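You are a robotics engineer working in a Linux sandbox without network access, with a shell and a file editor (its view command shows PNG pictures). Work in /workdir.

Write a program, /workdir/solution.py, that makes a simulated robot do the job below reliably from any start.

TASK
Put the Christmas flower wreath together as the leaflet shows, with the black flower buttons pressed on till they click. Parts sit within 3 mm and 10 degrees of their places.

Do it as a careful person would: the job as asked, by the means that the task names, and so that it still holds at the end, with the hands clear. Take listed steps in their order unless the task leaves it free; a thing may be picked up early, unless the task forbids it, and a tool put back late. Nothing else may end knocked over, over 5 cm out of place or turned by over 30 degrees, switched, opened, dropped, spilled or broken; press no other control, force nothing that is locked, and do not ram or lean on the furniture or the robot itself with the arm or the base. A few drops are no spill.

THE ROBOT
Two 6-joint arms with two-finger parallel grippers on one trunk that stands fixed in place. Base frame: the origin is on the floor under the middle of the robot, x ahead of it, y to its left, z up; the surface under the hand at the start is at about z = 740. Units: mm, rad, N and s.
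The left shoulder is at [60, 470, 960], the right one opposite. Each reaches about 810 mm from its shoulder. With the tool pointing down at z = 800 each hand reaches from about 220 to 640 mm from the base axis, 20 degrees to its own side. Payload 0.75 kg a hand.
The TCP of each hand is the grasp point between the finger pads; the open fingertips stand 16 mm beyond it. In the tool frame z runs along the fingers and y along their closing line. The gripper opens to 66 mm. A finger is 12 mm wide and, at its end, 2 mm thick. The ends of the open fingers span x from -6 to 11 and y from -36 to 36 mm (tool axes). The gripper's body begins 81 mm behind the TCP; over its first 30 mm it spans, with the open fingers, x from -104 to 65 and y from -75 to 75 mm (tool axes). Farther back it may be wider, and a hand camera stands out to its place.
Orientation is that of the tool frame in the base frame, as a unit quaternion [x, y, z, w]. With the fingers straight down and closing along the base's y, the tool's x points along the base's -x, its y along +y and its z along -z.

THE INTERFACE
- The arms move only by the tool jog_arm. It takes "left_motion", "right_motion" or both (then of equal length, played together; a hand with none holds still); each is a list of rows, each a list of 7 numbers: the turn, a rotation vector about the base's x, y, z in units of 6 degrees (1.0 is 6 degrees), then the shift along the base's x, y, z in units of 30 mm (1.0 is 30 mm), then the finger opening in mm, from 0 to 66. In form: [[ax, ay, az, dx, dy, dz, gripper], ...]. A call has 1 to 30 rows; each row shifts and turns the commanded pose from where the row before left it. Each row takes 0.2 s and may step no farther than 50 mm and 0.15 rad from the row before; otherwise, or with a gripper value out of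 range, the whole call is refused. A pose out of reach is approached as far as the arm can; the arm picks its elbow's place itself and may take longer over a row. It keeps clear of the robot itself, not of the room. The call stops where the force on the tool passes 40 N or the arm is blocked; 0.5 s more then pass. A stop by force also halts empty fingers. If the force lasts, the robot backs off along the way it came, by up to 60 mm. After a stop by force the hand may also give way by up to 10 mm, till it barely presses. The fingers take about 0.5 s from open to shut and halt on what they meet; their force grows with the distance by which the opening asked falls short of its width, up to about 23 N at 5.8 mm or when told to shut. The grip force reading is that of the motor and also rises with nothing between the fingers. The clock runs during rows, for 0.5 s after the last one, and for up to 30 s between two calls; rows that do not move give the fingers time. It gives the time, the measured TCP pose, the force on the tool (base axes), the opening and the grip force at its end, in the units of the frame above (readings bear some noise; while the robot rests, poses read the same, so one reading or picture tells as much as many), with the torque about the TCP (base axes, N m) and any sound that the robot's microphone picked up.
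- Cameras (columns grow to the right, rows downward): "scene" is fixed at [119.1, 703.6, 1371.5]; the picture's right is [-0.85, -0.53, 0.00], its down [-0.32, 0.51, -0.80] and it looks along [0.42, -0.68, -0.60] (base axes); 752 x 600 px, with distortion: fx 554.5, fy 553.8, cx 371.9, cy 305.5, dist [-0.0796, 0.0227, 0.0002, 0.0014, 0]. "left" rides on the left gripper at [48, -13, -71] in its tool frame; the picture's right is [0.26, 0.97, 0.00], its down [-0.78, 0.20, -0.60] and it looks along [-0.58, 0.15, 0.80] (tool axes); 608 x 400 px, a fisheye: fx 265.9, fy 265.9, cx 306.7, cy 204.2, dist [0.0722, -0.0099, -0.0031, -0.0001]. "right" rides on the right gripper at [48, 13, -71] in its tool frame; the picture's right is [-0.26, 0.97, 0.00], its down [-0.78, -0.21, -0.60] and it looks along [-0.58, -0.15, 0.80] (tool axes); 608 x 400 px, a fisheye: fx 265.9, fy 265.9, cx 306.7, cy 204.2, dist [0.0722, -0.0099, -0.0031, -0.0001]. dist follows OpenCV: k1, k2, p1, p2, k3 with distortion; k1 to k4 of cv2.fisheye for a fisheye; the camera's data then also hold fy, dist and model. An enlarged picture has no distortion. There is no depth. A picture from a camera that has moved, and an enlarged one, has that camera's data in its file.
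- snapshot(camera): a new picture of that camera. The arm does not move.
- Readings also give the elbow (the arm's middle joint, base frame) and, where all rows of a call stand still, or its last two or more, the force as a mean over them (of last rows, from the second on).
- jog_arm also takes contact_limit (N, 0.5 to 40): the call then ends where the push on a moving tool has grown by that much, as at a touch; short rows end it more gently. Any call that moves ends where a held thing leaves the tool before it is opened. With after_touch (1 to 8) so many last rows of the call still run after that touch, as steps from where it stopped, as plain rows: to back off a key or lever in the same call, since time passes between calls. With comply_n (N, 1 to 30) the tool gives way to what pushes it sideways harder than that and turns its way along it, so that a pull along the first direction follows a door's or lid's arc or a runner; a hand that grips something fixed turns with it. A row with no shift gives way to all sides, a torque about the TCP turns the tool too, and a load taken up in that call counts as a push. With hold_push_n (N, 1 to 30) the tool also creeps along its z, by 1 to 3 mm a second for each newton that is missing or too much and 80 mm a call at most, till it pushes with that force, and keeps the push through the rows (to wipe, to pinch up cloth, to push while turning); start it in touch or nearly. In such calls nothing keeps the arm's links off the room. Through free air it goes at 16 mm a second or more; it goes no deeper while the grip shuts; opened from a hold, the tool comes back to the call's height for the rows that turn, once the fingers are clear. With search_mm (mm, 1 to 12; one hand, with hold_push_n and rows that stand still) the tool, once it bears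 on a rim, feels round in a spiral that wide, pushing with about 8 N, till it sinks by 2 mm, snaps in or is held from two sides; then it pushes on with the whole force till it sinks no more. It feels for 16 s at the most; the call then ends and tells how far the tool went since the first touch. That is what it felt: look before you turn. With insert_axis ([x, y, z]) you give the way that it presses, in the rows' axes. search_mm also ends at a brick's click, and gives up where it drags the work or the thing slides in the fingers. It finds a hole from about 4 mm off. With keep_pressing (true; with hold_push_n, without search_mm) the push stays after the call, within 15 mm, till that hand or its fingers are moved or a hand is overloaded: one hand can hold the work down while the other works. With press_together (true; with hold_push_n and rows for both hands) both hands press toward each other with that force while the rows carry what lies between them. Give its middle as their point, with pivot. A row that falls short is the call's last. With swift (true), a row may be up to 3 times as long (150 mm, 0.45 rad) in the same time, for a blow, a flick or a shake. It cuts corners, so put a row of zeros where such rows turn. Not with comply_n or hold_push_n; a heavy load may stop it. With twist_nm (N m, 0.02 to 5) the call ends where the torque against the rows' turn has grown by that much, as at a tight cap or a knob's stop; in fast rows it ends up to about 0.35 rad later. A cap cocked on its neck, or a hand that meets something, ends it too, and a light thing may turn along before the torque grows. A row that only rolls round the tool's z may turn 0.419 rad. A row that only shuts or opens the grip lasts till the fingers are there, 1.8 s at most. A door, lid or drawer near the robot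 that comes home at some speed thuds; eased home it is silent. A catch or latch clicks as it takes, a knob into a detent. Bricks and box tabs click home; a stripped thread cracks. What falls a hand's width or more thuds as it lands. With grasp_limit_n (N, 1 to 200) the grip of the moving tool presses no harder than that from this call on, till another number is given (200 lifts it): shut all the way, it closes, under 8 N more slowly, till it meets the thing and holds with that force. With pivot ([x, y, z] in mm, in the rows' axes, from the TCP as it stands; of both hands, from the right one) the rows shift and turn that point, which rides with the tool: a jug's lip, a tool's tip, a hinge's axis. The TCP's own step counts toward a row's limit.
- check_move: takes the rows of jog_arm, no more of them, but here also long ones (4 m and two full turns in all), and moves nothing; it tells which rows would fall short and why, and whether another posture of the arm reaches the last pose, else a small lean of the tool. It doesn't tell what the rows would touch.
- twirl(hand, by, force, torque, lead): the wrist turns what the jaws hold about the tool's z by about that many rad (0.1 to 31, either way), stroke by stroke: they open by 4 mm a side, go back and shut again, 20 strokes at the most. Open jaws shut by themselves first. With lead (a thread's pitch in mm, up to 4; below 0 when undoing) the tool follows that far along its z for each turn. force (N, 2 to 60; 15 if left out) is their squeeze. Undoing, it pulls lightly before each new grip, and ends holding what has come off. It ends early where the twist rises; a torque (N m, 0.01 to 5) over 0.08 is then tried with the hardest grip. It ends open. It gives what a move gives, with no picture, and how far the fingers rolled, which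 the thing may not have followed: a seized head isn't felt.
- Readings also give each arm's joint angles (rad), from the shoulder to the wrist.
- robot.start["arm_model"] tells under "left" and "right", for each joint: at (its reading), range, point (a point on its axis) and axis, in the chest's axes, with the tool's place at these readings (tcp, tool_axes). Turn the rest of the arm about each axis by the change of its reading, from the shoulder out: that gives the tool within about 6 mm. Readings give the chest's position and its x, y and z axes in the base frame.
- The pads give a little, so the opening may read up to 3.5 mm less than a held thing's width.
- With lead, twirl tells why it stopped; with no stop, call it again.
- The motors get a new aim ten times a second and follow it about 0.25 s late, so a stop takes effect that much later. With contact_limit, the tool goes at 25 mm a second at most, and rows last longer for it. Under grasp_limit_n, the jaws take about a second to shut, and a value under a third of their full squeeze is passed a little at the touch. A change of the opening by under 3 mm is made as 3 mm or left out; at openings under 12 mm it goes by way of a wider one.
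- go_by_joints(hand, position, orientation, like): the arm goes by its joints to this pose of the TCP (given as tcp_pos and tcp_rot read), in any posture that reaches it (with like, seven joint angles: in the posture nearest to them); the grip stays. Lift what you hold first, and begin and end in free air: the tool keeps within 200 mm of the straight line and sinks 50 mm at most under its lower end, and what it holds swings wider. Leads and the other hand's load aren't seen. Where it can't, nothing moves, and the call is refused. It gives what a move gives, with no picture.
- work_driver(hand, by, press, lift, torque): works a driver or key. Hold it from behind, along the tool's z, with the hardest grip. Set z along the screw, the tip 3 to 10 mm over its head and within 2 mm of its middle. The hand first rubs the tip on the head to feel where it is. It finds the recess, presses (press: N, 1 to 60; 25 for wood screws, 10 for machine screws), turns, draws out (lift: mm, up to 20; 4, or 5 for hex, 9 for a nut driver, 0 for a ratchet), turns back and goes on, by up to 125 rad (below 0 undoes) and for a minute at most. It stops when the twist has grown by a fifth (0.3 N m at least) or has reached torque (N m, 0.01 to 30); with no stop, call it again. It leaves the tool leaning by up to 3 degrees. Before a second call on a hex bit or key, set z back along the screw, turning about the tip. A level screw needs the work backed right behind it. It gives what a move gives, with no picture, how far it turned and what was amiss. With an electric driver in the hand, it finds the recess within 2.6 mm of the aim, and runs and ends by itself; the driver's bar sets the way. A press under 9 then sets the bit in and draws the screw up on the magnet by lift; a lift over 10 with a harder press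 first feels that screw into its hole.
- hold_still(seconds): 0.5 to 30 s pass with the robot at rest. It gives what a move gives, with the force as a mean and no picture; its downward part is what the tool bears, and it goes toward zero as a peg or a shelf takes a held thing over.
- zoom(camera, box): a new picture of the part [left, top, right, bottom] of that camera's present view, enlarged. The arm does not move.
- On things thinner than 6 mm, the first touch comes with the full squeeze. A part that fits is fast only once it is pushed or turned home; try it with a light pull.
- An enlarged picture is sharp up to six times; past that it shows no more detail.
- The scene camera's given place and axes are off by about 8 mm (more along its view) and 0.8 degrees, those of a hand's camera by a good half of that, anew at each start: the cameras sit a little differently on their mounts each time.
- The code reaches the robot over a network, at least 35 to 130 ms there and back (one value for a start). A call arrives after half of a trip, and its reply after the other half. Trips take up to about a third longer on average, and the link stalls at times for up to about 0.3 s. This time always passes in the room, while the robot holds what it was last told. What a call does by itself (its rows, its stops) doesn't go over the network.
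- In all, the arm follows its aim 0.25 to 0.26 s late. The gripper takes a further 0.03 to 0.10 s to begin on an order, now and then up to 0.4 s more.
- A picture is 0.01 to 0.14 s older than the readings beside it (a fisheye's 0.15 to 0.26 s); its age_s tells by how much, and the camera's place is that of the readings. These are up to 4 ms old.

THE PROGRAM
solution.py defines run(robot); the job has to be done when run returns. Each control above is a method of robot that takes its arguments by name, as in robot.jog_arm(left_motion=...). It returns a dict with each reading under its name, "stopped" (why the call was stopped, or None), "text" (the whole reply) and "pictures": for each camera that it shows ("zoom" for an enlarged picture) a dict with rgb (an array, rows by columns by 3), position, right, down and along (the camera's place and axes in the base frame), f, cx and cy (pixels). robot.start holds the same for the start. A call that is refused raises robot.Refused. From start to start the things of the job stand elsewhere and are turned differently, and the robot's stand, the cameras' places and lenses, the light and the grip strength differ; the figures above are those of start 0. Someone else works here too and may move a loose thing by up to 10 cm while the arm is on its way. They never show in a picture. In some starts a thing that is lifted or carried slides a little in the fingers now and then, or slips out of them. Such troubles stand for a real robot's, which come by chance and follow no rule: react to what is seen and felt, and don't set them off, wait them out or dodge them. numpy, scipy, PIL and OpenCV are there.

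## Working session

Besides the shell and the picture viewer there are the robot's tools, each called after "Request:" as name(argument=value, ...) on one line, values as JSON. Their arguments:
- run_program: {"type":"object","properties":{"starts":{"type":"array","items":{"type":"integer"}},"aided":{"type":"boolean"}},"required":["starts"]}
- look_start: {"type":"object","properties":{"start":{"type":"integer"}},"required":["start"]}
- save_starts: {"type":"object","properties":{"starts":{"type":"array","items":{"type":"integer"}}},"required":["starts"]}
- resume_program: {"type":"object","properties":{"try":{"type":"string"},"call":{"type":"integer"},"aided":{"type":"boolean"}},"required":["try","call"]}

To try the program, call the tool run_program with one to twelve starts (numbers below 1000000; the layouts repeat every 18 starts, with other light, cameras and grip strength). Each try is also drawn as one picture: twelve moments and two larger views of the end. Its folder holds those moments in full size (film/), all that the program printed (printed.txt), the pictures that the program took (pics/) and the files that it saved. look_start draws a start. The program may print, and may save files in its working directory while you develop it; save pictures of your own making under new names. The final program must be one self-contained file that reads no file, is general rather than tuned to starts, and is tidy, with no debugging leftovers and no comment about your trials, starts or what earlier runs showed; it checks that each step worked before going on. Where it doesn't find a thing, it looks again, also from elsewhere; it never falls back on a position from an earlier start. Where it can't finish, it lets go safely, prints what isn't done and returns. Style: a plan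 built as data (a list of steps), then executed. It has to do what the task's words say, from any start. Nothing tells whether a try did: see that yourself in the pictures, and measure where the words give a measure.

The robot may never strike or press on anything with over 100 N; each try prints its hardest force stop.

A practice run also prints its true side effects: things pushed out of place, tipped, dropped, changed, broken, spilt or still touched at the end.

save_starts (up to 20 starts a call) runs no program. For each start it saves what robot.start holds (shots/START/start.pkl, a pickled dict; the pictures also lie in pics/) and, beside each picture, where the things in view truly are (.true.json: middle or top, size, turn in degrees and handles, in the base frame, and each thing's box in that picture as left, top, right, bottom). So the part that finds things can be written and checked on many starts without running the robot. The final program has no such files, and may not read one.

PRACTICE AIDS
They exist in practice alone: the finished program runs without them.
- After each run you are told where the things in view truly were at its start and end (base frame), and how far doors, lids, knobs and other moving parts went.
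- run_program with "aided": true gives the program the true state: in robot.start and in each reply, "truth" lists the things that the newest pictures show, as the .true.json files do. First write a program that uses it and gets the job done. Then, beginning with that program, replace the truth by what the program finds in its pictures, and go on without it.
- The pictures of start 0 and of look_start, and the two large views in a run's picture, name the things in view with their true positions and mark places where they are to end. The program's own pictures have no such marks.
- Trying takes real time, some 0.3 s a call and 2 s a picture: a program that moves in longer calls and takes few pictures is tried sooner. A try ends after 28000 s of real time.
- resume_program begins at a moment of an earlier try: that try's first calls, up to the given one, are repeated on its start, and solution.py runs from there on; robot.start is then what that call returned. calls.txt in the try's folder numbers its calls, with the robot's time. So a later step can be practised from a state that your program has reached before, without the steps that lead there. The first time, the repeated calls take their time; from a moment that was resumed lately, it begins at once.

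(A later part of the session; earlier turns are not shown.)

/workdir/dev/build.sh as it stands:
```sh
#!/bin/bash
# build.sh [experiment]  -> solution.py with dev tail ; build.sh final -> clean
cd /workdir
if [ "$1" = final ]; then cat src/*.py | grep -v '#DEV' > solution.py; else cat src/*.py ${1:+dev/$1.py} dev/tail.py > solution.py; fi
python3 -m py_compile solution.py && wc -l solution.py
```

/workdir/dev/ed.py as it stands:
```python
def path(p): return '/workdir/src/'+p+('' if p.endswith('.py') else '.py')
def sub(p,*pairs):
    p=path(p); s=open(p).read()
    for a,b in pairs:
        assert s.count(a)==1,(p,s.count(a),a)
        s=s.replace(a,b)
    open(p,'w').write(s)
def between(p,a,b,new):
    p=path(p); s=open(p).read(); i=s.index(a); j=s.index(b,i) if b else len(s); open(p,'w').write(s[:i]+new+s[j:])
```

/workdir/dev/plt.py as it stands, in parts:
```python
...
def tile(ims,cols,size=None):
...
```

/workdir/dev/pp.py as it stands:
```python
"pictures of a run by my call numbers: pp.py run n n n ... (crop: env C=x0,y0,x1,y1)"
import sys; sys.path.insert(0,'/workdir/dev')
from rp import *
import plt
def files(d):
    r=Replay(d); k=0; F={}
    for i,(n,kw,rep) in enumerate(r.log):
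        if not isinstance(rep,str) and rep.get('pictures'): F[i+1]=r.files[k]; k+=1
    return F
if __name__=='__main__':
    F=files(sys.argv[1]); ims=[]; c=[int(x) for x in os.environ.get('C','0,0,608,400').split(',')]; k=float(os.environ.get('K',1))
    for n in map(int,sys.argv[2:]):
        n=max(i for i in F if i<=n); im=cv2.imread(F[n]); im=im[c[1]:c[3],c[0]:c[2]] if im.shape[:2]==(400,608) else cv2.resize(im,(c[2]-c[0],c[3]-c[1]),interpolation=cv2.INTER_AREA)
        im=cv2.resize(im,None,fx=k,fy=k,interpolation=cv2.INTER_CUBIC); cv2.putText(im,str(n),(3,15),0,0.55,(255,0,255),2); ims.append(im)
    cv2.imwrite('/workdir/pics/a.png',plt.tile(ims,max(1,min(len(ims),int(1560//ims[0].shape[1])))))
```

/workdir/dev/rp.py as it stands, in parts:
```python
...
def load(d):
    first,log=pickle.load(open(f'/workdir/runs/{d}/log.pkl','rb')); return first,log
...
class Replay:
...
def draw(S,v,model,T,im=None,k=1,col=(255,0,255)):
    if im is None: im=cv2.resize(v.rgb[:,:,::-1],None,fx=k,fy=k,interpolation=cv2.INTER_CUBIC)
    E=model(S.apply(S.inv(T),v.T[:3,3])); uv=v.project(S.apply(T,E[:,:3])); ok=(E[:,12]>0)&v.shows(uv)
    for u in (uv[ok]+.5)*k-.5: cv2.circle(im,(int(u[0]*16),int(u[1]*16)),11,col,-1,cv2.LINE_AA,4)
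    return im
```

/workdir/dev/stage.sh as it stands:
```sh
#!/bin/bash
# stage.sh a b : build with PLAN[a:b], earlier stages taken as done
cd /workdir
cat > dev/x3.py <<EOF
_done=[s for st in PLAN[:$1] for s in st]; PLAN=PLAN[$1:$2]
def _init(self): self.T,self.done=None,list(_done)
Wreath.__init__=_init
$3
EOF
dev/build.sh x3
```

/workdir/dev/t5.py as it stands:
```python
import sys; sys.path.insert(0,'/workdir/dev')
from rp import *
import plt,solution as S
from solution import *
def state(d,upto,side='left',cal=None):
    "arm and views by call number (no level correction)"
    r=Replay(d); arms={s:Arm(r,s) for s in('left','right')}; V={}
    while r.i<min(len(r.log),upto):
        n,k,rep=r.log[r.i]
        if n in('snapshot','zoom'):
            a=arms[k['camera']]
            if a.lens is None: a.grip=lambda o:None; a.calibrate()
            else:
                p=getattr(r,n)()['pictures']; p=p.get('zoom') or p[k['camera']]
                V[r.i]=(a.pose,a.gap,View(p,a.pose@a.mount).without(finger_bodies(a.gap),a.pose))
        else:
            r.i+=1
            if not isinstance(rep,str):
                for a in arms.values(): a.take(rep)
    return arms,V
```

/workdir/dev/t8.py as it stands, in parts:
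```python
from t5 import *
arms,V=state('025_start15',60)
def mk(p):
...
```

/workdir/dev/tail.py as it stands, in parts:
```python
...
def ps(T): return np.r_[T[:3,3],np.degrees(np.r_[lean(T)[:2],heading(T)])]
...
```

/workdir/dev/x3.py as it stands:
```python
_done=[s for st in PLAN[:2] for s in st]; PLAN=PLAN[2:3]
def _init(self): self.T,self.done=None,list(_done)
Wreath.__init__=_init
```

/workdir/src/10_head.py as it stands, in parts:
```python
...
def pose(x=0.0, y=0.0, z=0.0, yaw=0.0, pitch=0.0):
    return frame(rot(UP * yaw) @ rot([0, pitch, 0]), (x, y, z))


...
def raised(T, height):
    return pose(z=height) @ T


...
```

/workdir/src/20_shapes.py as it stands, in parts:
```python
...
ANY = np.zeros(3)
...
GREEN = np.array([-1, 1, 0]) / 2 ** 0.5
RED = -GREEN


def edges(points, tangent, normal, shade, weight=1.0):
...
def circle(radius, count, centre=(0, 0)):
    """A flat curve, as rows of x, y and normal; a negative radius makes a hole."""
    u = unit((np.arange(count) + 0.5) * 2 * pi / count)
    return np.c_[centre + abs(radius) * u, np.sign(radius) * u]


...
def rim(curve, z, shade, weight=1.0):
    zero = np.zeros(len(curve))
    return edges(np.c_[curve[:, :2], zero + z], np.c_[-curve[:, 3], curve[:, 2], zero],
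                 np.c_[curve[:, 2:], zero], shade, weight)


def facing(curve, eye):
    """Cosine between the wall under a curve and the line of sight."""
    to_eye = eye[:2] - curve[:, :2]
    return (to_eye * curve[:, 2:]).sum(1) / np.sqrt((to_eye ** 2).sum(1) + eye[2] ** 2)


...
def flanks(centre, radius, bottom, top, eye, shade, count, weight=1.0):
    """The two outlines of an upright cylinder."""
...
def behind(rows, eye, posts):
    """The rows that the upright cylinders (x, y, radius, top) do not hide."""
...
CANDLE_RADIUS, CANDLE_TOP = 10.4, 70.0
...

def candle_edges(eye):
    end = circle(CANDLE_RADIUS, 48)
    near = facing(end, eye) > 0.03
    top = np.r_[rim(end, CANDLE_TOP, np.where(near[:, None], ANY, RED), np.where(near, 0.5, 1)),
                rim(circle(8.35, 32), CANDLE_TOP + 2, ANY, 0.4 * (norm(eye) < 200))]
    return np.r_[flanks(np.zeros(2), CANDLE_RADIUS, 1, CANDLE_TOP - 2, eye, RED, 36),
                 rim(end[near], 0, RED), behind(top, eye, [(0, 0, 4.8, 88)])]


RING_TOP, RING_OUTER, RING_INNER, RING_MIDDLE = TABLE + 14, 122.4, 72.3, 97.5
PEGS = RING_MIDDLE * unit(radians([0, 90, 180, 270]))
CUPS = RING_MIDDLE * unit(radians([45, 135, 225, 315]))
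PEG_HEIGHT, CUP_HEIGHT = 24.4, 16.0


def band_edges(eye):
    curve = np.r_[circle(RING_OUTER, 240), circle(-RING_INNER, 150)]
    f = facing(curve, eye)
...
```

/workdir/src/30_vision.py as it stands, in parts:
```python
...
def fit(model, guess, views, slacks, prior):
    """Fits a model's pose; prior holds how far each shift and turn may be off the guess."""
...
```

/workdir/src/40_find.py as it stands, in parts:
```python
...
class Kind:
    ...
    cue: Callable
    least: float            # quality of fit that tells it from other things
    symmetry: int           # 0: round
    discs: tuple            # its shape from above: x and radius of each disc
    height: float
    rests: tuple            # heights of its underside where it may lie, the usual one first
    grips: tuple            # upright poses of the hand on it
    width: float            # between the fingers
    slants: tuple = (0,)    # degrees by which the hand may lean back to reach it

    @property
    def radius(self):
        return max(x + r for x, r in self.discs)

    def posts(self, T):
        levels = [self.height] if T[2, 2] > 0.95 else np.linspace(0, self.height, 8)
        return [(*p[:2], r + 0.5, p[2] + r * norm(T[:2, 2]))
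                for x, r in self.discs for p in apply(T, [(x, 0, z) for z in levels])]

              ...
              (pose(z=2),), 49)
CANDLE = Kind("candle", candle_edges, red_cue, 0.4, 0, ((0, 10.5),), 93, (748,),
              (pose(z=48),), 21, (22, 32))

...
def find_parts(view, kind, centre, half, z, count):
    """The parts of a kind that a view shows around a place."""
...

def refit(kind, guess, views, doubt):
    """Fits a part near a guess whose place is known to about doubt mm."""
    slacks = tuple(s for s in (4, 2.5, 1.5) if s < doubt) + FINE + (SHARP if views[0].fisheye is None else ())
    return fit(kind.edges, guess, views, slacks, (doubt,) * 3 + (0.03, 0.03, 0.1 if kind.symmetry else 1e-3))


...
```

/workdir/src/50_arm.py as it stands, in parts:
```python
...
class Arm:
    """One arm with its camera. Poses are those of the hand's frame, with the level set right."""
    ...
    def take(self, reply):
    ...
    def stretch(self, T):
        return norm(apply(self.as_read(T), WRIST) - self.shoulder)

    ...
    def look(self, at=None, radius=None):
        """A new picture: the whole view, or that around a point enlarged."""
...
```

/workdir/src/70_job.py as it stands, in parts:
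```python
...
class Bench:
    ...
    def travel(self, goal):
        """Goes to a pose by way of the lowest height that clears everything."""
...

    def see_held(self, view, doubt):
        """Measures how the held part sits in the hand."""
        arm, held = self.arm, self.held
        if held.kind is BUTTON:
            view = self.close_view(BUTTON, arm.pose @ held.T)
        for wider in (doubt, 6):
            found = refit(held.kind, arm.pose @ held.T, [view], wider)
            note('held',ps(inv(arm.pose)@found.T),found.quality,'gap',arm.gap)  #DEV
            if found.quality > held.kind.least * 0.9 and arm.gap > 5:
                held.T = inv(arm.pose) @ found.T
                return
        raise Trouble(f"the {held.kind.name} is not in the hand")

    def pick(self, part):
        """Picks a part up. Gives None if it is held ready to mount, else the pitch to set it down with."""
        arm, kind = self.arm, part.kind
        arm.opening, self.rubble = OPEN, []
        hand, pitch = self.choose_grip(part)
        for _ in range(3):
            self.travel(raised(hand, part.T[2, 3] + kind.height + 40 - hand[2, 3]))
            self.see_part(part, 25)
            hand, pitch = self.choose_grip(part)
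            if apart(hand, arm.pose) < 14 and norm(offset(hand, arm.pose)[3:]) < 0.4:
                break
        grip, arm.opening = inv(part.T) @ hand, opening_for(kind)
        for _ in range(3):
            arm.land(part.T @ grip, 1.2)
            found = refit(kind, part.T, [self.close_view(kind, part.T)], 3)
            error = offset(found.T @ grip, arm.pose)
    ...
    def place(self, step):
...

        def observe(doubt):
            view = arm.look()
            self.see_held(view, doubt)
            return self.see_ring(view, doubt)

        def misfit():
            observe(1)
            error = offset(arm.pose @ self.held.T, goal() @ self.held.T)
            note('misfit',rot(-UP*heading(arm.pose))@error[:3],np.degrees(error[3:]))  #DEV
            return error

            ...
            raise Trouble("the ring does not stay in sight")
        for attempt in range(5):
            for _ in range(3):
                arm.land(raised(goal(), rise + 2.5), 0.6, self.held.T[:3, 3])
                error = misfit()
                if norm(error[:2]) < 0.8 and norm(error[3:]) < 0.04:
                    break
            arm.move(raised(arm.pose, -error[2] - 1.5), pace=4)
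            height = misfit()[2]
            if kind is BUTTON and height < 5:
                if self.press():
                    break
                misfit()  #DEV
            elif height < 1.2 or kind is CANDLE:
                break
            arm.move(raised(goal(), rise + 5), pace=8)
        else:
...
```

View /workdir/pics/a.png

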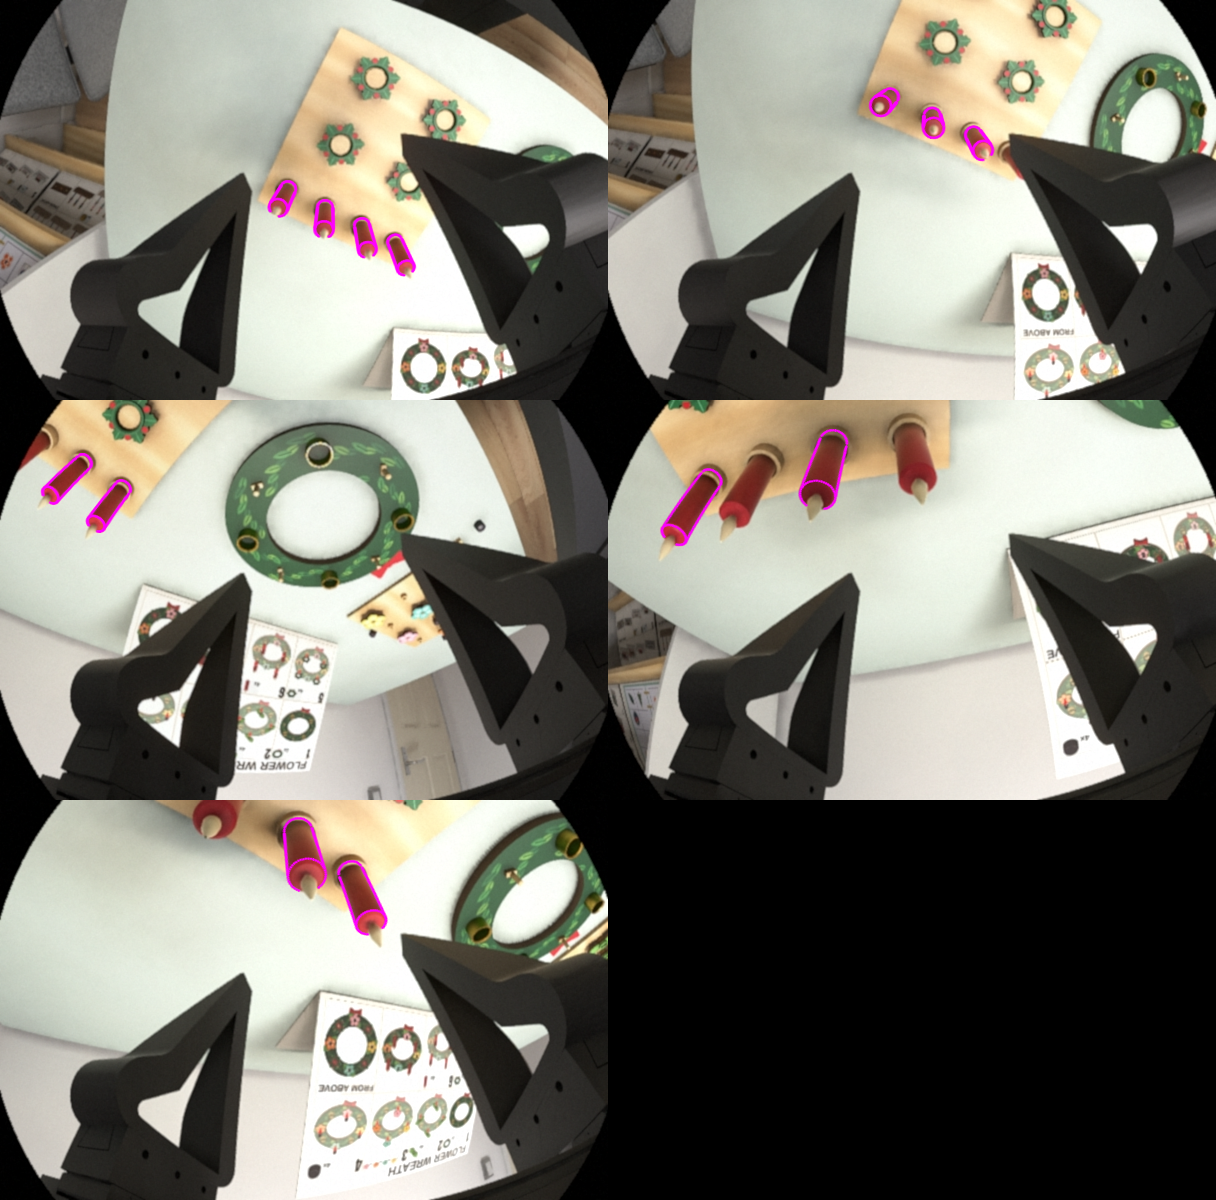

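```bash
cd /workdir/dev && cat > t9.py <<'EOF'
from t5 import *
import dataclasses
S.ECHO=True
arms,V=state('025_start15',60)
ims=[]
K=dataclasses.replace(CANDLE,least=0.05)
for n in(49,52):
    v=V[n][2]; print(n); im=cv2.resize(v.rgb[:,:,::-1],None,fx=2.5,fy=2.5,interpolation=cv2.INTER_CUBIC)
    for p in find_parts(v,K,(520,-200),120,748,8): 
        f=refit(CANDLE,p.T,[v],6); print('  refit',ps(f.T),f.quality); draw(S,v,candle_edges,f.T,im=im,k=2.5)
    ims.append(im[:420,:1100])
cv2.imwrite('/workdir/pics/a.png',plt.tile(ims,1))
EOF
python3 t9.py
```

```text
49
found candle None [ 512.88 -297.14  745.16    0.05   -0.37   -0.  ] 0.51
found candle None [ 522.58 -237.96  744.83    0.03   -0.31   -0.  ] 0.38
found candle None [ 531.52 -180.65  744.14   -0.6     0.62    0.  ] 0.41
found candle None [ 540.08 -124.06  745.83   -1.43    0.03    0.  ] 0.34
  refit [ 5.13415084e+02 -2.98042335e+02  7.44755148e+02 -2.05630295e-01
 -7.65117371e-01  7.47944593e-04] 0.5077683315824477
  refit [ 5.22837543e+02 -2.38285811e+02  7.45241786e+02 -8.14595201e-01
 -8.60344011e-01  2.19436806e-03] 0.4328742269897291
  refit [ 5.31643301e+02 -1.80883765e+02  7.43812997e+02 -6.48217254e-01
  7.26126645e-01  3.46702951e-04] 0.4114501627762843
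  refit [ 5.40359902e+02 -1.24323572e+02  7.45815859e+02 -1.69129385e+00
 -1.79770711e-01 -2.57585860e-03] 0.3498290178248652
52
found candle None [ 539.46 -122.36  740.34   -0.73   -1.2    -0.  ] 0.57
found candle None [ 528.85 -179.88  744.29   -1.16   -1.28   -0.  ] 0.42
  refit [ 5.40045581e+02 -1.21668255e+02  7.39775420e+02 -5.88553628e-01
 -1.50125639e+00 -3.52109274e-03] 0.5749243095957918
  refit [ 5.28927916e+02 -1.80315923e+02  7.44537071e+02 -1.47925878e+00
 -1.50012302e+00  8.98431607e-04] 0.4351854454990369
```

View /workdir/pics/a.png

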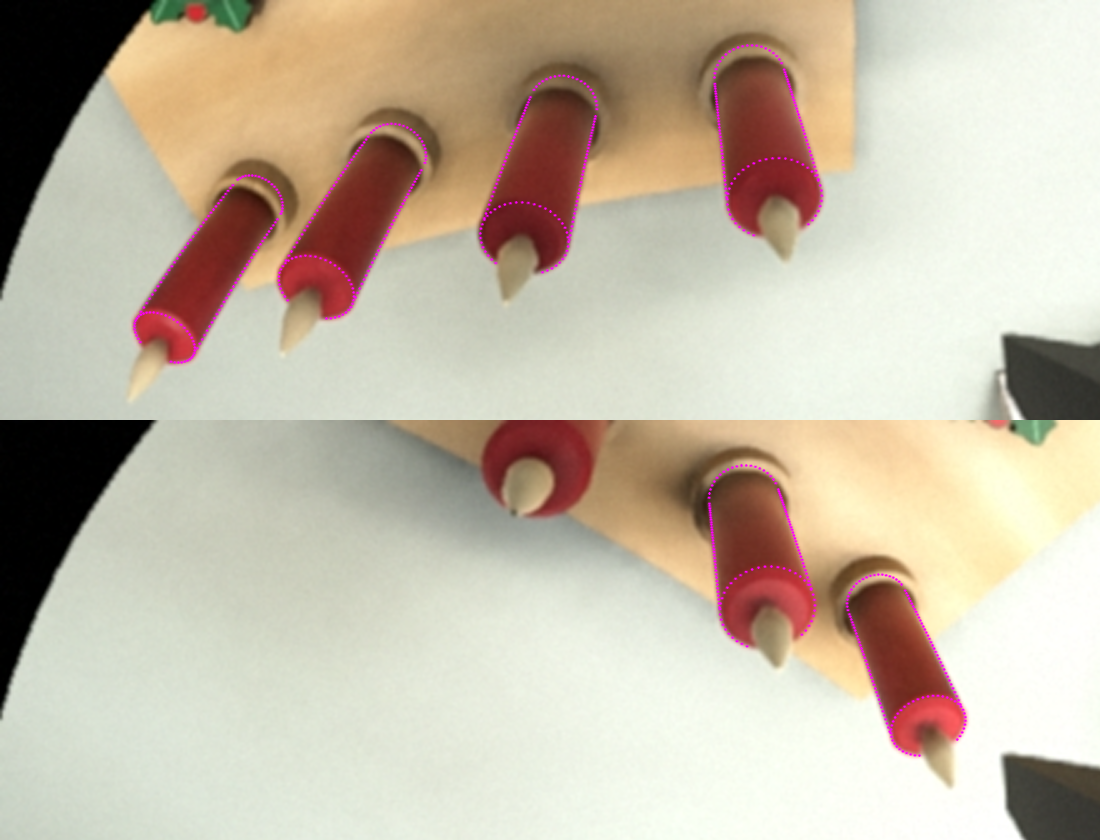

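```bash
cd /workdir/dev && python3 - <<'EOF'
from ed import *
sub('20_shapes',('RED = -GREEN\n','RED = -GREEN\nWAX = np.array([0.45, -0.89, 0])\n'),
('np.where(near[:, None], ANY, RED), np.where(near, 0.5, 1))','np.where(near[:, None], ANY, WAX), np.where(near, 0.5, 1))'),
('CANDLE_TOP - 2, eye, RED, 36)','CANDLE_TOP - 2, eye, WAX, 36)'),('rim(end[near], 0, RED)','rim(end[near], 0, WAX)'))
sub('40_find',('red_cue, 0.4, 0,','red_cue, 0.36, 0,'))
sub('70_job',('''            self.travel(raised(hand, part.T[2, 3] + kind.height + 40 - hand[2, 3]))
''','''            self.travel(hand @ pose(z=(part.T[2, 3] + kind.height + kind.hover - hand[2, 3]) / hand[2, 2]))
'''))
sub('40_find',('''    slants: tuple = (0,)    # degrees by which the hand may lean back to reach it
''','''    slants: tuple = (0,)    # degrees by which the hand may lean back to reach it
    hover: float = 40       # how far above it the fingertips wait for a close look
'''),('21, (22, 32))','21, (22, 32), 22)'))
EOF
./build.sh x4; python3 t9.py | grep refit; python3 - <<'EOF'
import json,glob
T={}
for f in glob.glob('/workdir/shots/0/pics/*.true.json'):
    for t in json.load(open(f))['things']: T[tuple(t['centre'])]=t['name']
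print(sorted((n,c) for c,n in T.items()))
EOF
```

```text
1761 solution.py
  refit [ 5.08466965e+02 -2.84986993e+02  7.51547010e+02  1.55304533e+00
  refit [ 5.17427241e+02 -2.30593967e+02  7.50143410e+02  1.20035496e+00
  refit [ 5.31529342e+02 -1.79767462e+02  7.45614694e+02 -5.58853759e-01
  refit [ 5.43628874e+02 -1.24351948e+02  7.45406391e+02 -1.66921357e+00
  refit [ 5.41123637e+02 -1.20582115e+02  7.40573925e+02  6.68449017e-01
  refit [ 5.30004763e+02 -1.79823251e+02  7.44463206e+02 -1.08245493e+00
[('holly collar', (369.0, -314.0, 761.0)), ('holly collar', (388.0, -412.0, 761.0)), ('holly collar', (458.0, -297.0, 761.0)), ('holly collar', (476.0, -395.0, 761.0)), ('orange wooden flower', (455.0, 402.0, 760.0)), ('pink wooden flower', (541.0, 350.0, 760.0)), ('red battery candle', (535.0, -248.0, 794.0)), ('red battery candle', (545.0, -303.0, 794.0)), ('red battery candle', (556.0, -358.0, 794.0)), ('teal wooden flower', (475.0, 275.0, 760.0)), ('wooden leaf pair', (363.0, 386.0, 760.0)), ('wooden leaf pair', (373.0, 323.0, 760.0)), ('wooden leaf pair', (383.0, 260.0, 760.0)), ('wooden leaf pair', (393.0, 196.0, 760.0)), ('wreath ring', (527.0, -50.0, 759.0)), ('yellow wooden flower', (559.0, 222.0, 760.0))]
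```

```bash
cd /workdir/dev && sed -i 's/^import dataclasses/import dataclasses; np.set_printoptions(suppress=True,precision=2,linewidth=160)/' t9.py && sed -i 's/^import plt,solution as S/np.set_printoptions(suppress=True,precision=2,linewidth=170)\nimport plt,solution as S/' t5.py && python3 t9.py
```

```text
49
found candle None [ 508.32 -284.58  752.36    0.88    0.37   -0.  ] 0.56
found candle None [ 517.28 -230.22  751.18    0.72    0.93   -0.  ] 0.53
found candle None [ 531.19 -179.5   745.47   -0.23   -0.03    0.  ] 0.52
found candle None [ 540.99 -124.17  744.71   -1.45   -0.09    0.01] 0.53
  refit [ 508.47 -284.99  751.55    1.55    0.61    0.  ] 0.6021632394166238
  refit [ 517.43 -230.59  750.14    1.2     1.32    0.  ] 0.5571890371850247
  refit [ 531.53 -179.77  745.61   -0.56   -0.42   -0.  ] 0.5299078081749108
  refit [ 543.63 -124.35  745.41   -1.67   -2.77   -0.03] 0.6446725113388297
52
found candle None [ 539.32 -123.1   740.9    -0.97   -1.35    0.  ] 0.66
found candle None [ 529.67 -179.71  744.07   -1.06   -1.81    0.  ] 0.66
  refit [ 541.12 -120.58  740.57    0.67   -2.63   -0.03] 0.7573115928057051
  refit [ 530.   -179.82  744.46   -1.08   -2.31   -0.  ] 0.6776094721129645
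```

View /workdir/pics/a.png

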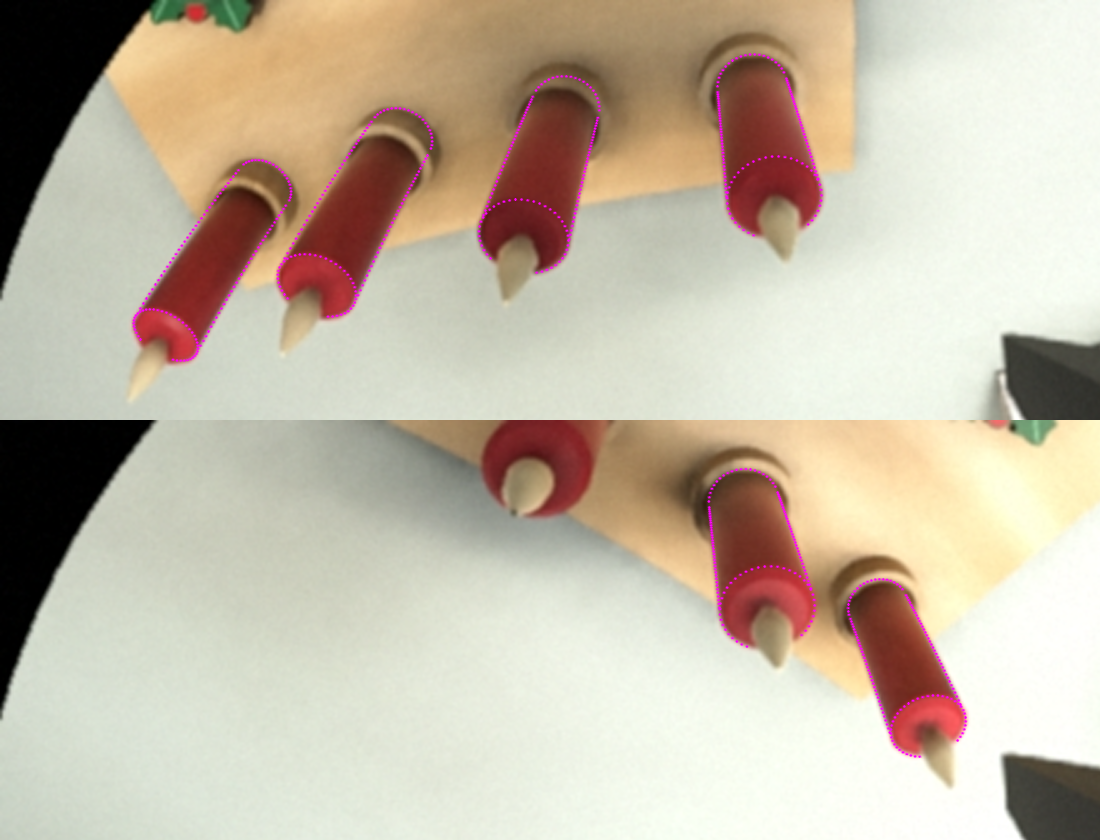

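```bash
cd /workdir/dev && python3 - <<'EOF'
from ed import *
between('20_shapes','def candle_edges','RING_TOP, RING_OUTER','''def candle_edges(eye):
    """A candle with its foot hidden in a holder or a cup."""
    end = circle(CANDLE_RADIUS, 48)
    near = facing(end, eye) > 0.03
    top = np.r_[rim(end, CANDLE_TOP, np.where(near[:, None], ANY, WAX), np.where(near, 0.5, 1)),
                rim(circle(8.35, 32), CANDLE_TOP + 2, ANY, 0.4 * (norm(eye) < 200))]
    return np.r_[flanks(np.zeros(2), CANDLE_RADIUS, 20, CANDLE_TOP - 2, eye, WAX, 30),
                 behind(top, eye, [(0, 0, 4.8, 88)])]


def whole_candle_edges(eye):
    end = circle(CANDLE_RADIUS, 64)
    return np.r_[candle_edges(eye), flanks(np.zeros(2), CANDLE_RADIUS, 1, 20, eye, WAX, 12),
                 rim(end[facing(end, eye) > 0.03], 0, WAX)]


''')
sub('40_find',('''def refit(kind, guess, views, doubt):
    """Fits a part near a guess whose place is known to about doubt mm."""
''','''def refit(kind, guess, views, doubt, lifted=False):
    """Fits a part near a guess whose place is known to about doubt mm."""
    model = whole_candle_edges if lifted and kind is CANDLE else kind.edges
'''),('return fit(kind.edges, guess, views, slacks, (doubt,)','return fit(model, guess, views, slacks, (doubt,)'))
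sub('70_job',('''    def see_held(self, view, doubt):''','''    def see_held(self, view, doubt, lifted):'''),
('arm.pose @ held.T, [view], wider)','arm.pose @ held.T, [view], wider, lifted)'),
('''        def observe(doubt):
            view = arm.look()
            self.see_held(view, doubt)
''','''        def observe(doubt, lifted=True):
            view = arm.look()
            self.see_held(view, doubt, lifted)
'''),
('''        def misfit():
            observe(1)
''','''        def misfit(lifted=True):
            observe(1, lifted)
'''),
('height = misfit()[2]','height = misfit(False)[2]'))
EOF
./stage.sh 2 5 '
_bi=Bench.__init__
def _b2(s,r): _bi(s,r); s.stands=[np.array(p,float) for p in [(455,402),(541,350),(475,275),(363,386),(373,323),(383,260),(393,196),(559,222)]]
Bench.__init__=_b2'; python3 t9.py
```

```text
1763 solution.py
49
found candle None [ 512.21 -294.28  747.08   -0.14   -0.64   -0.  ] 0.91
found candle None [ 522.07 -236.97  746.04   -0.21   -0.5    -0.  ] 0.87
found candle None [ 531.31 -179.64  745.35   -0.29   -0.06   -0.  ] 0.78
found candle None [ 540.98 -124.11  744.63   -1.38   -0.02    0.  ] 0.75
  refit [ 512.54 -294.98  747.34   -1.24   -1.1     0.01] 0.9465325795168269
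  refit [ 522.59 -237.89  746.31   -1.39   -1.16    0.  ] 0.9246727639300433
  refit [ 531.71 -180.03  745.46   -0.71   -0.49   -0.  ] 0.7923768425942527
  refit [ 541.17 -124.38  744.73   -1.66   -0.24   -0.  ] 0.7698922897864413
52
found candle None [ 539.4  -122.98  740.79   -0.96   -1.36   -0.  ] 0.95
found candle None [ 529.17 -180.26  744.14   -1.49   -1.44   -0.  ] 0.83
  refit [ 539.71 -122.83  740.59   -1.01   -1.57   -0.  ] 0.9508060597007919
  refit [ 529.22 -180.58  744.44   -1.72   -1.68   -0.  ] 0.8336400355563004
```

Request:
resume_program(try="017_start0", call=366)

```text
start 0: the program ran to its end; ended at 957 s after 229 calls; force stops 0; side effects: none; picture: runs/026_start0/film.png
truly, at the start (base frame, mm): wreath ring middle [527.0, -50.0, 759.0], turned -88.0 degrees; wooden leaf pair middle [363.0, 386.0, 760.0], turned -171.0 degrees; pink wooden flower middle [541.0, 350.0, 760.0], turned 99.0 degrees; holly collar middle [369.0, -314.0, 761.0], turned 131.0 degrees; red battery candle middle [535.0, -248.0, 794.0], turned 101.0 degrees; wooden leaf pair middle [373.0, 323.0, 760.0], turned -171.0 degrees; orange wooden flower middle [455.0, 402.0, 760.0], turned 124.0 degrees; holly collar middle [388.0, -412.0, 761.0], turned 131.0 degrees; red battery candle middle [545.0, -303.0, 794.0], turned 101.0 degrees; wooden leaf pair middle [383.0, 260.0, 760.0], turned -171.0 degrees; teal wooden flower middle [475.0, 275.0, 760.0], turned 149.0 degrees; holly collar middle [458.0, -297.0, 761.0], turned 131.0 degrees; red battery candle middle [556.0, -358.0, 794.0], turned 101.0 degrees; wooden leaf pair middle [393.0, 196.0, 760.0], turned -171.0 degrees; yellow wooden flower middle [559.0, 222.0, 760.0], turned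 174.0 degrees; holly collar middle [476.0, -395.0, 761.0], turned 131.0 degrees
truly, at the end (base frame, mm): wreath ring middle [442.0, 8.0, 759.0], turned 89.0 degrees; wooden leaf pair middle [429.0, -89.0, 758.0], turned -41.0 degrees; pink wooden flower middle [529.0, 6.0, 766.0], turned -1.0 degrees; holly collar middle [369.0, -314.0, 761.0], turned 131.0 degrees; red battery candle middle [535.0, -248.0, 794.0], turned 101.0 degrees; wooden leaf pair middle [527.0, 6.0, 758.0], turned -132.0 degrees; orange wooden flower middle [432.0, 107.0, 766.0], turned 88.0 degrees; holly collar middle [388.0, -412.0, 761.0], turned 131.0 degrees; red battery candle middle [545.0, -303.0, 794.0], turned 101.0 degrees; wooden leaf pair middle [334.0, 9.0, 758.0], turned -132.0 degrees; teal wooden flower middle [335.0, 11.0, 766.0], turned 35.0 degrees; holly collar middle [458.0, -297.0, 761.0], turned 131.0 degrees; red battery candle middle [556.0, -358.0, 794.0], turned 101.0 degrees; wooden leaf pair middle [433.0, 105.0, 758.0], turned 139.0 degrees; yellow wooden flower middle [431.0, -90.0, 766.0], turned -19.0 degrees; holly collar middle [476.0, -395.0, 761.0], turned 131.0 degrees
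_through(stage)
    ~~~~~~~~~~~~~~~~~~^^^^^^^
  File "solution.py", line 1655, in work_through
    self.advance(todo)
    ~~~~~~~~~~~~^^^^^^
  File "solution.py", line 1628, in advance
    pitch = self.pick(part)
  File "solution.py", line 1478, in pick
    self.travel(hand @ pose(z=(part.T[2, 3] + kind.height + kind.hover - hand[2, 3]) / hand[2, 2]))
    ~~~~~~~~~~~^^^^^^^^^^^^^^^^^^^^^^^^^^^^^^^^^^^^^^^^^^^^^^^^^^^^^^^^^^^^^^^^^^^^^^^^^^^^^^^^^^^^
  File "solution.py", line 1226, in travel
    raise Trouble("the arm was stopped on its way")
<run_path>.Trouble: the arm was stopped on its way
```

```bash
cd /workdir && cat > dev/n.sh <<'EOF'
#!/bin/bash
# n.sh run [extra pattern] : short notes
grep -E "STEP|TROUBLE|STOP|CHECK|HEARD|REFUSED|Error|cpu|plan|spot${2:+|$2}" /workdir/runs/$1*/notes.txt | cut -c1-170
EOF
chmod +x dev/n.sh; dev/n.sh 026 'misfit|ways|at grip|\] gap|pose cost|push'
```

```text
[32 670] STEP button None [ -0.  -97.5  16.    0.    0.  -90. ]
[32 670] pose cost 0.12 20
[35 674] ways [0.82 0.65 0.2  0.25 0.23 0.24 0.24 0.2  0.23 0.22 0.19 0.2  0.21 0.25]
[35 674] pose cost 0.11 20
[38 680] at grip [-0.65  0.14 -0.96] [-0.81 -1.29  0.03] 0.73
[39 682] gap 14.60
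[40 684] pose cost 0.05 21
[48 694] misfit [-0.15 -0.15  9.98] [0.46 0.02 0.22]
[51 696] misfit [0.18 0.26 1.57] [0.75 1.28 0.18]
[52 697] HEARD snap
[52 697] push 2.50 9.70 [443.34 109.06 776.77   0.98   1.03 -45.19]
[57 701] CHECK button [ 0.28  0.02  0.55  0.16  0.35 -0.  ] 0.77
[57 701] STEP button None [97.5  0.  16.   0.   0.   0. ]
[57 701] pose cost 0.07 21
[60 704] ways [0.78 0.55 0.24 0.23 0.21 0.18 0.2  0.2  0.24 0.22 0.21 0.21 0.22 0.23]
[60 704] pose cost 0.32 21
[63 710] at grip [-0.69  0.6  -1.28] [ 0.03 -1.04 -0.11] 0.88
[64 712] gap 14.90
[65 714] pose cost 0.08 21
[75 731] misfit [ 0.28  0.25 11.13] [-0.07 -0.09 -0.09]
[78 733] misfit [-0.13  0.18  1.3 ] [ 0.22  0.73 -0.08]
[79 734] push 2.50 9.80 [346.55  10.83 776.85   0.48   0.67 -60.52]
[80 735] HEARD snap
[80 735] push 5.00 11.50 [346.33  10.9  775.95   0.38   0.73 -60.52]
[85 740] CHECK button [-0.24 -0.21  0.38  0.1   0.36 -0.  ] 0.72
[93 751] plan -30.28 0 7 651 -24.14 left [16.11  7.77  0.79]
[106 770] plan -33.79 0 7 209 -26.66 left [-0.    0.    1.83]
[123 794] plan -37.23 1 7 13 -31.25 left [0.   0.   0.52]
[136 818] plan -38.19 2 7 0 inf None 0
[136 818] STEP button None [ 0.  97.5 16.   0.   0.  90. ]
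[136 818] pose cost 0.10 21
[139 823] ways [0.86 0.61 0.23 0.26 0.21 0.17 0.23 0.25 0.24 0.24 0.27 0.19 0.18 0.18]
[139 823] pose cost 6.98 21
[142 827] ways [0.72 0.54 0.22 0.17 0.19 0.22 0.23 0.21 0.22 0.17 0.18 0.21 0.19 0.2 ]
[142 827] pose cost 8.28 21
[145 832] ways [0.87 0.62 0.25 0.29 0.23 0.2  0.2  0.22 0.24 0.23 0.25 0.24 0.2  0.21]
[145 832] pose cost 8.74 21
[148 839] at grip [1.67 0.81 1.06] [-0.13 -1.61 -0.11] 0.73
[149 840] gap 14.90
[150 842] pose cost 4.12 21
[160 859] misfit [-0.8   0.15 10.24] [ 0.23  0.34 -0.1 ]
[163 862] misfit [ 0.46  0.29 11.31] [ 0.01  0.19 -0.07]
[166 864] misfit [0.07 0.23 1.45] [ 0.25  1.4  -0.09]
[167 865] push 2.50 10.20 [431.26 103.4  775.15   0.48   1.25 -45.69]
[168 866] HEARD snap
[168 866] push 5.00 13.40 [431.16 103.4  774.15   0.48   1.25 -45.69]
[173 871] CHECK button [ 0.34 -0.01  0.46  0.02  0.07 -0.  ] 0.73
[173 871] STEP button None [-97.5   0.   16.    0.    0.  180. ]
[179 880] pose cost 999.00 0
[179 880] pose cost 136.96 6
[179 880] TROUBLE the button is out of reach
[183 886] STEP button None [-97.5   0.   16.    0.    0.  180. ]
[189 895] pose cost 999.00 0
[189 895] pose cost 4.43 8
[192 898] ways [0.6  0.29 0.28 0.18 0.16 0.24 0.34 0.33 0.33 0.18 0.22 0.18 0.23 0.26]
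[192 898] pose cost 999.00 0
[192 898] pose cost 4.57 6
[195 900] ways [0.61 0.31 0.27 0.19 0.16 0.23 0.35 0.35 0.29 0.21 0.22 0.18 0.26 0.29]
[195 900] pose cost 999.00 0
[195 900] pose cost 4.55 7
[198 902] ways [0.63 0.31 0.28 0.17 0.18 0.22 0.34 0.32 0.39 0.17 0.22 0.21 0.23 0.28]
[198 902] pose cost 999.00 0
[198 902] pose cost 4.58 6
[200 906] at grip [ 0.92 -1.07 -0.66] [-0.27 -1.08 -0.05] 0.51
[201 907] gap 14.90
[206 914] spot [414.  362.5] 26.00
[206 914] pose cost 1.80 21
[211 926] pose cost 0.03 21
[214 928] ways [0.54 0.62 0.22 0.19 0.2  0.18 0.12 0.33 0.25 0.24 0.16 0.2  0.15 0.21]
[214 928] pose cost 3.47 21
[215 930] STOP jog_arm None ['left hand out of reach, approached as far as the arm can']
[215 930] TROUBLE the arm was stopped on its way
[221 939] STEP button None [-97.5   0.   16.    0.    0.  180. ]
[221 939] pose cost 3.47 21
[222 944] STOP jog_arm None ['left hand out of reach, approached as far as the arm can']
[222 944] TROUBLE the arm was stopped on its way
[228 952] STEP button None [-97.5   0.   16.    0.    0.  180. ]
[228 952] pose cost 3.47 21
[229 957] STOP jog_arm None ['left hand out of reach, approached as far as the arm can']
[229 957] TROUBLE the arm was stopped on its way
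[229 957] cpu 19.05
```

```bash
cd /workdir && grep -E "^\[(17[3-9]|18|19[0-2]|21[1-5])" runs/026_start0/notes.txt | cut -c1-150 | grep -v ring; C=104,0,504,400 python3 dev/pp.py 026_start0 179 191 192 200 213 214
```

```text
[173 871] CHECK button [ 0.34 -0.01  0.46  0.02  0.07 -0.  ] 0.73
[173 871] STEP button None [-97.5   0.   16.    0.    0.  180. ]
[177 877] found button None [429.89  89.92 753.38   0.05  -0.04  -0.  ] 1.00
[179 880] found button None [ 429.63 -111.27  751.13   -0.01   -0.03   -0.  ] 1.00
[179 880] found button None [431.78  97.84 754.73   0.17  -0.07   0.  ] 0.99
[179 880] found button None [535.    -9.51 749.09   0.04  -0.07  -0.  ] 1.00
[179 880] pose cost 999.00 0
[179 880] pose cost 136.96 6
[179 880] TROUBLE the button is out of reach
[183 886] STEP button None [-97.5   0.   16.    0.    0.  180. ]
[187 892] found button None [430.2   89.85 753.58   0.07   0.06  -0.  ] 1.00
[189 895] found button None [ 430.06 -110.75  752.09    0.     -0.02   -0.  ] 1.00
[189 895] found button None [661.26 144.92 742.67  -0.02  -0.06   0.  ] 0.90
[189 895] found button None [432.14  97.56 754.71   0.17   0.01  -0.  ] 0.99
[189 895] pose cost 999.00 0
[189 895] pose cost 4.43 8
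[191 898] found button None [666.04 143.3  740.51   0.08   0.07  -0.  ] 1.00
[192 898] ways [0.6  0.29 0.28 0.18 0.16 0.24 0.34 0.33 0.33 0.18 0.22 0.18 0.23 0.26]
[192 898] see [665.22 144.06 741.52   0.08   0.28   0.  ] 0.60 [0.38 0.18 0.26 0.01 0.01 0.  ]
[192 898] pose cost 999.00 0
[192 898] pose cost 4.57 6
[211 926] pose cost 0.03 21
[213 928] found button None [432.99 363.04 749.79  -0.01  -0.03   0.  ] 0.95
[214 928] ways [0.54 0.62 0.22 0.19 0.2  0.18 0.12 0.33 0.25 0.24 0.16 0.2  0.15 0.21]
[214 928] see [ 431.34  363.33  764.04 -178.54  -22.35 -165.73] 0.62 [0.15 0.03 0.29 0.01 0.01 0.  ]
[214 928] pose cost 3.47 21
[215 930] STOP jog_arm None ['left hand out of reach, approached as far as the arm can']
[215 930] TROUBLE the arm was stopped on its way
```

View /workdir/pics/a.png

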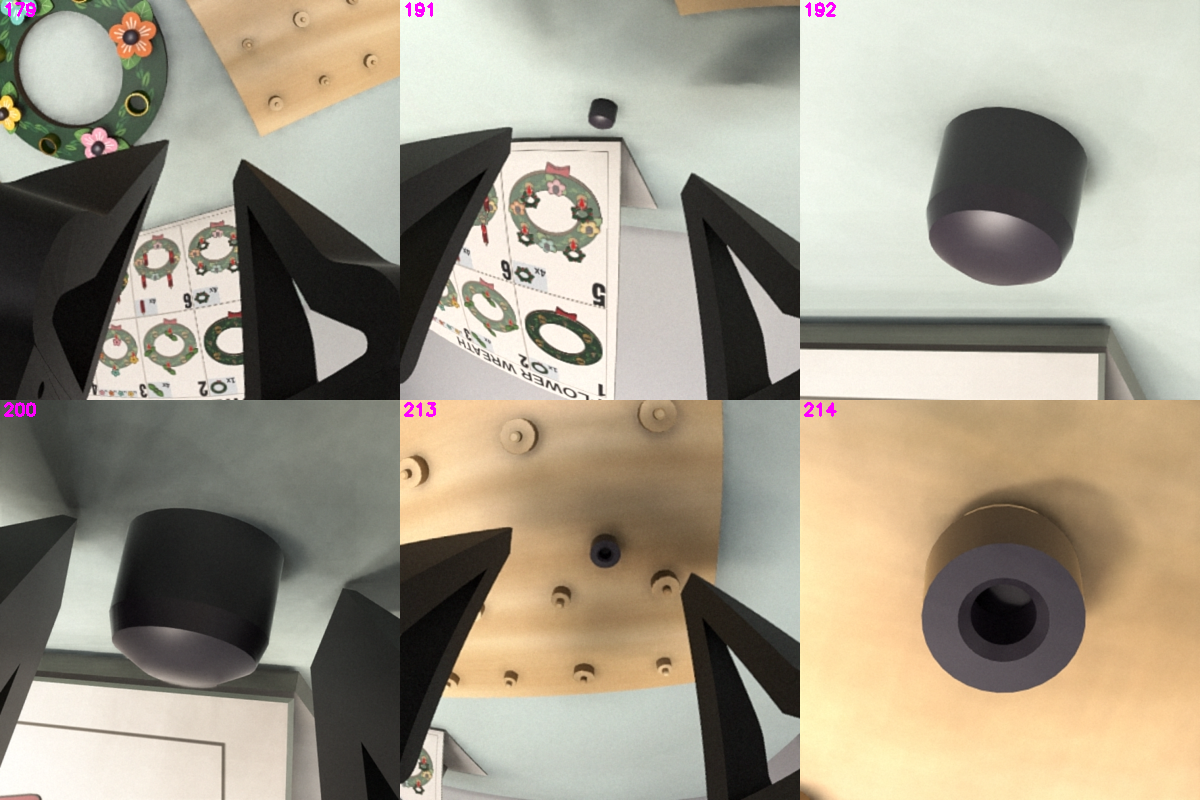

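```bash
cd /workdir && grep -E "^\[(199|20|21[0-1])" runs/026_start0/notes.txt | cut -c1-150 | grep -v ring; cd dev; python3 - <<'EOF'
from t5 import *
first,log=load('026_start0')
a=Arm(Replay('026_start0'),'left')
for i in range(198,212):
    n,k,r=log[i]
    if n=='jog_arm': a.take(r); print(i+1,len(k['left_motion']),k['left_motion'][-1][-1],ps(a.reading),a.gap,r['left_wrist_force'],r['left_gripper_force'],r.get('heard'))
EOF
cd ..; python3 dev/pp.py 026_start0 204 206
```

```text
[199 906] land [-0.61 -0.42  1.18 -1.85  0.72  0.92] [ 0.24 -0.27  1.18  2.61  1.52  2.35]
[200 906] at grip [ 0.92 -1.07 -0.66] [-0.27 -1.08 -0.05] 0.51
[201 907] gap 14.90
[206 914] spot [414.  362.5] 26.00
[206 914] pose cost 1.80 21
[208 920] land [ 2.1  -0.61  0.9   2.6  -7.03 -2.63] [ 1.08 -0.52  1.54  3.65 -1.3   1.3 ]
[209 922] land [-0.14 -0.58  0.32  0.63 -5.34 -0.34] [ 1.03 -0.75  1.66  3.9  -3.43  1.16]
[211 926] pose cost 0.03 21
199 11 28.0 [664.47 143.83 745.6  -21.62 -36.95 -31.15] 27.9 [-19.6, 8.8, 9.8] 0.1 None
201 3 0.0 [665.97 145.13 745.5  -21.62 -36.95 -31.15] 14.9 [-17.1, 6.9, 8.0] 23.2 None
202 6 0.0 [666.12 145.2  779.01 -21.3  -37.19 -30.76] 14.9 [20.3, -10.5, -9.1] 23.6 None
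203 15 0.0 [457.21 294.11 921.62   7.36  13.94 -24.37] 14.9 [18.5, -9.6, -1.2] 22.6 None
205 6 0.0 [401.42 318.62 920.97   7.43  14.27 -24.37] 14.9 [16.0, -7.7, 0.0] 22.8 None
207 9 0.0 [413.4  363.67 789.63   5.09  14.96 -15.79] 14.9 [3.1, -1.7, 4.2] 23.1 None
208 9 0.0 [414.87 363.99 757.59   5.09  14.72 -16.01] 14.9 [3.5, -1.7, 4.7] 22.9 None
209 10 0.0 [412.73 364.65 757.01   4.98  14.86 -15.9 ] 14.9 [4.7, -1.7, 4.9] 22.8 None
210 3 33.0 [412.52 363.76 756.8    4.64  14.91 -15.9 ] 32.9 [-2.6, 1.4, -0.5] 0.1 None
211 5 33.0 [411.97 363.32 797.76   4.48  14.69 -15.88] 32.9 [-2.5, -0.6, -9.1] 0.1 None
212 6 66.0 [414.13 361.38 801.61   0.28  -1.31 -15.51] 66.0 [14.6, -3.6, -4.8] 0.1 None
```

View /workdir/pics/a.png

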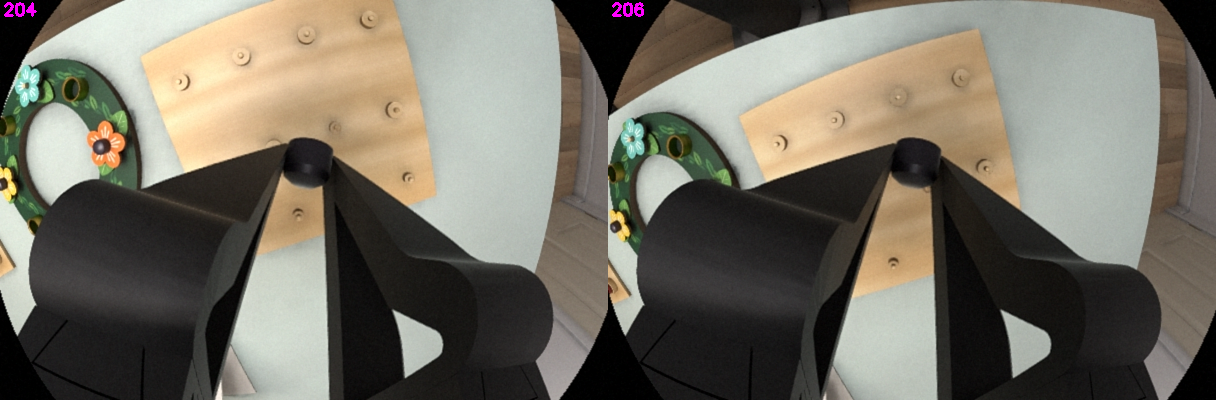

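```bash
cd /workdir/dev; python3 - <<'EOF'
from t5 import *
first,log=load('026_start0')
m=first['arm_model']['left']; print(np.array(m['range']),m['at']); print(np.array(m['point']),np.array(m['axis']))
a=Arm(Replay('026_start0'),'left')
for i in (199,207,215,222,229):
    n,k,r=log[i-1]
    a.take(r); print(i,ps(a.reading),r['left_joint angles'],a.stretch(a.reading))
print(log[214][2]['text'][:700])
EOF
```

```text
[[-3.05  3.05]
 [-1.82  1.22]
 [ 0.    0.  ]
 [ 0.03  3.11]
 [-3.05  3.05]
 [-1.83  2.2 ]
 [-3.05  3.05]] [1.08664, 0.51103, 0.0, 0.85783, -0.00017, 1.78739, 1.0849]
[[ 60.  470.  -48. ]
 [ 60.  470.    0. ]
 [ 60.  470.    0. ]
 [152.5 294.2 232.6]
 [243.7 120.8 272.7]
 [289.3  34.1 292.8]
 [288.6  35.4 188. ]] [[ 0.    0.   -1.  ]
 [ 0.89  0.47  0.  ]
 [ 0.    0.    0.  ]
 [ 0.89  0.47  0.  ]
 [-0.46  0.87 -0.2 ]
 [ 0.89  0.47  0.  ]
 [ 0.01 -0.01  1.  ]]
199 [664.47 143.83 745.6  -21.62 -36.95 -31.15] [0.485, 1.03, 0.0, 1.091, 0.106, 0.278, -0.148] 546.1681152388539
207 [413.4  363.67 789.63   5.09  14.96 -15.79] [0.297, 0.529, 0.0, 1.742, -0.009, 1.148, 0.024] 433.82567833345445
215 [395.45 372.76 816.67  -7.95 -29.93 -15.99] [0.293, 0.065, 0.0, 2.501, -0.428, 0.04, 0.436] 246.12100312708873
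222 [395.71 362.71 822.37  -8.64 -31.08 -17.85] [0.326, 0.049, 0.0, 2.503, -0.791, 0.038, 0.796] 245.81418176910805
229 [398.34 366.92 825.11  -8.86 -31.55 -17.51] [0.307, 0.042, 0.0, 2.501, -0.625, 0.035, 0.621] 245.68881736316447
time_s: 930.1
left_tcp_pos: [391.2, 373.8, 832.7]
left_tcp_rot: [0.134, 0.954, -0.032, 0.265]
left_wrist_force: [12.5, -3.7, -5.3]
left_moment: [0.11, 0.29, 0.16]
left_finger_gap: 66.0
left_gripper_force: 0.1
left_joint angles: [0.293, 0.065, 0.0, 2.501, -0.428, 0.04, 0.436]
left_elbow: [134.9, 447.0, 1256.0]
left hand out of reach, approached as far as the arm can: row 6 (row 6: the arm can't take that pose from this posture; short by 3.0 mm and 0.052 rad)
right_tcp_pos: [302.6, -470.3, 1002.9]
right_tcp_rot: [0.001, 0.999, 0.032, 0.004]
right_wrist_force: [-0.4, -0.3, 0.0]
right_moment: [0.04, 0.04, 0.01]
right_finger_gap: 66.0
right_gripper_force: 0.0
right_joint angles: [-0.054, -0.368, 
```

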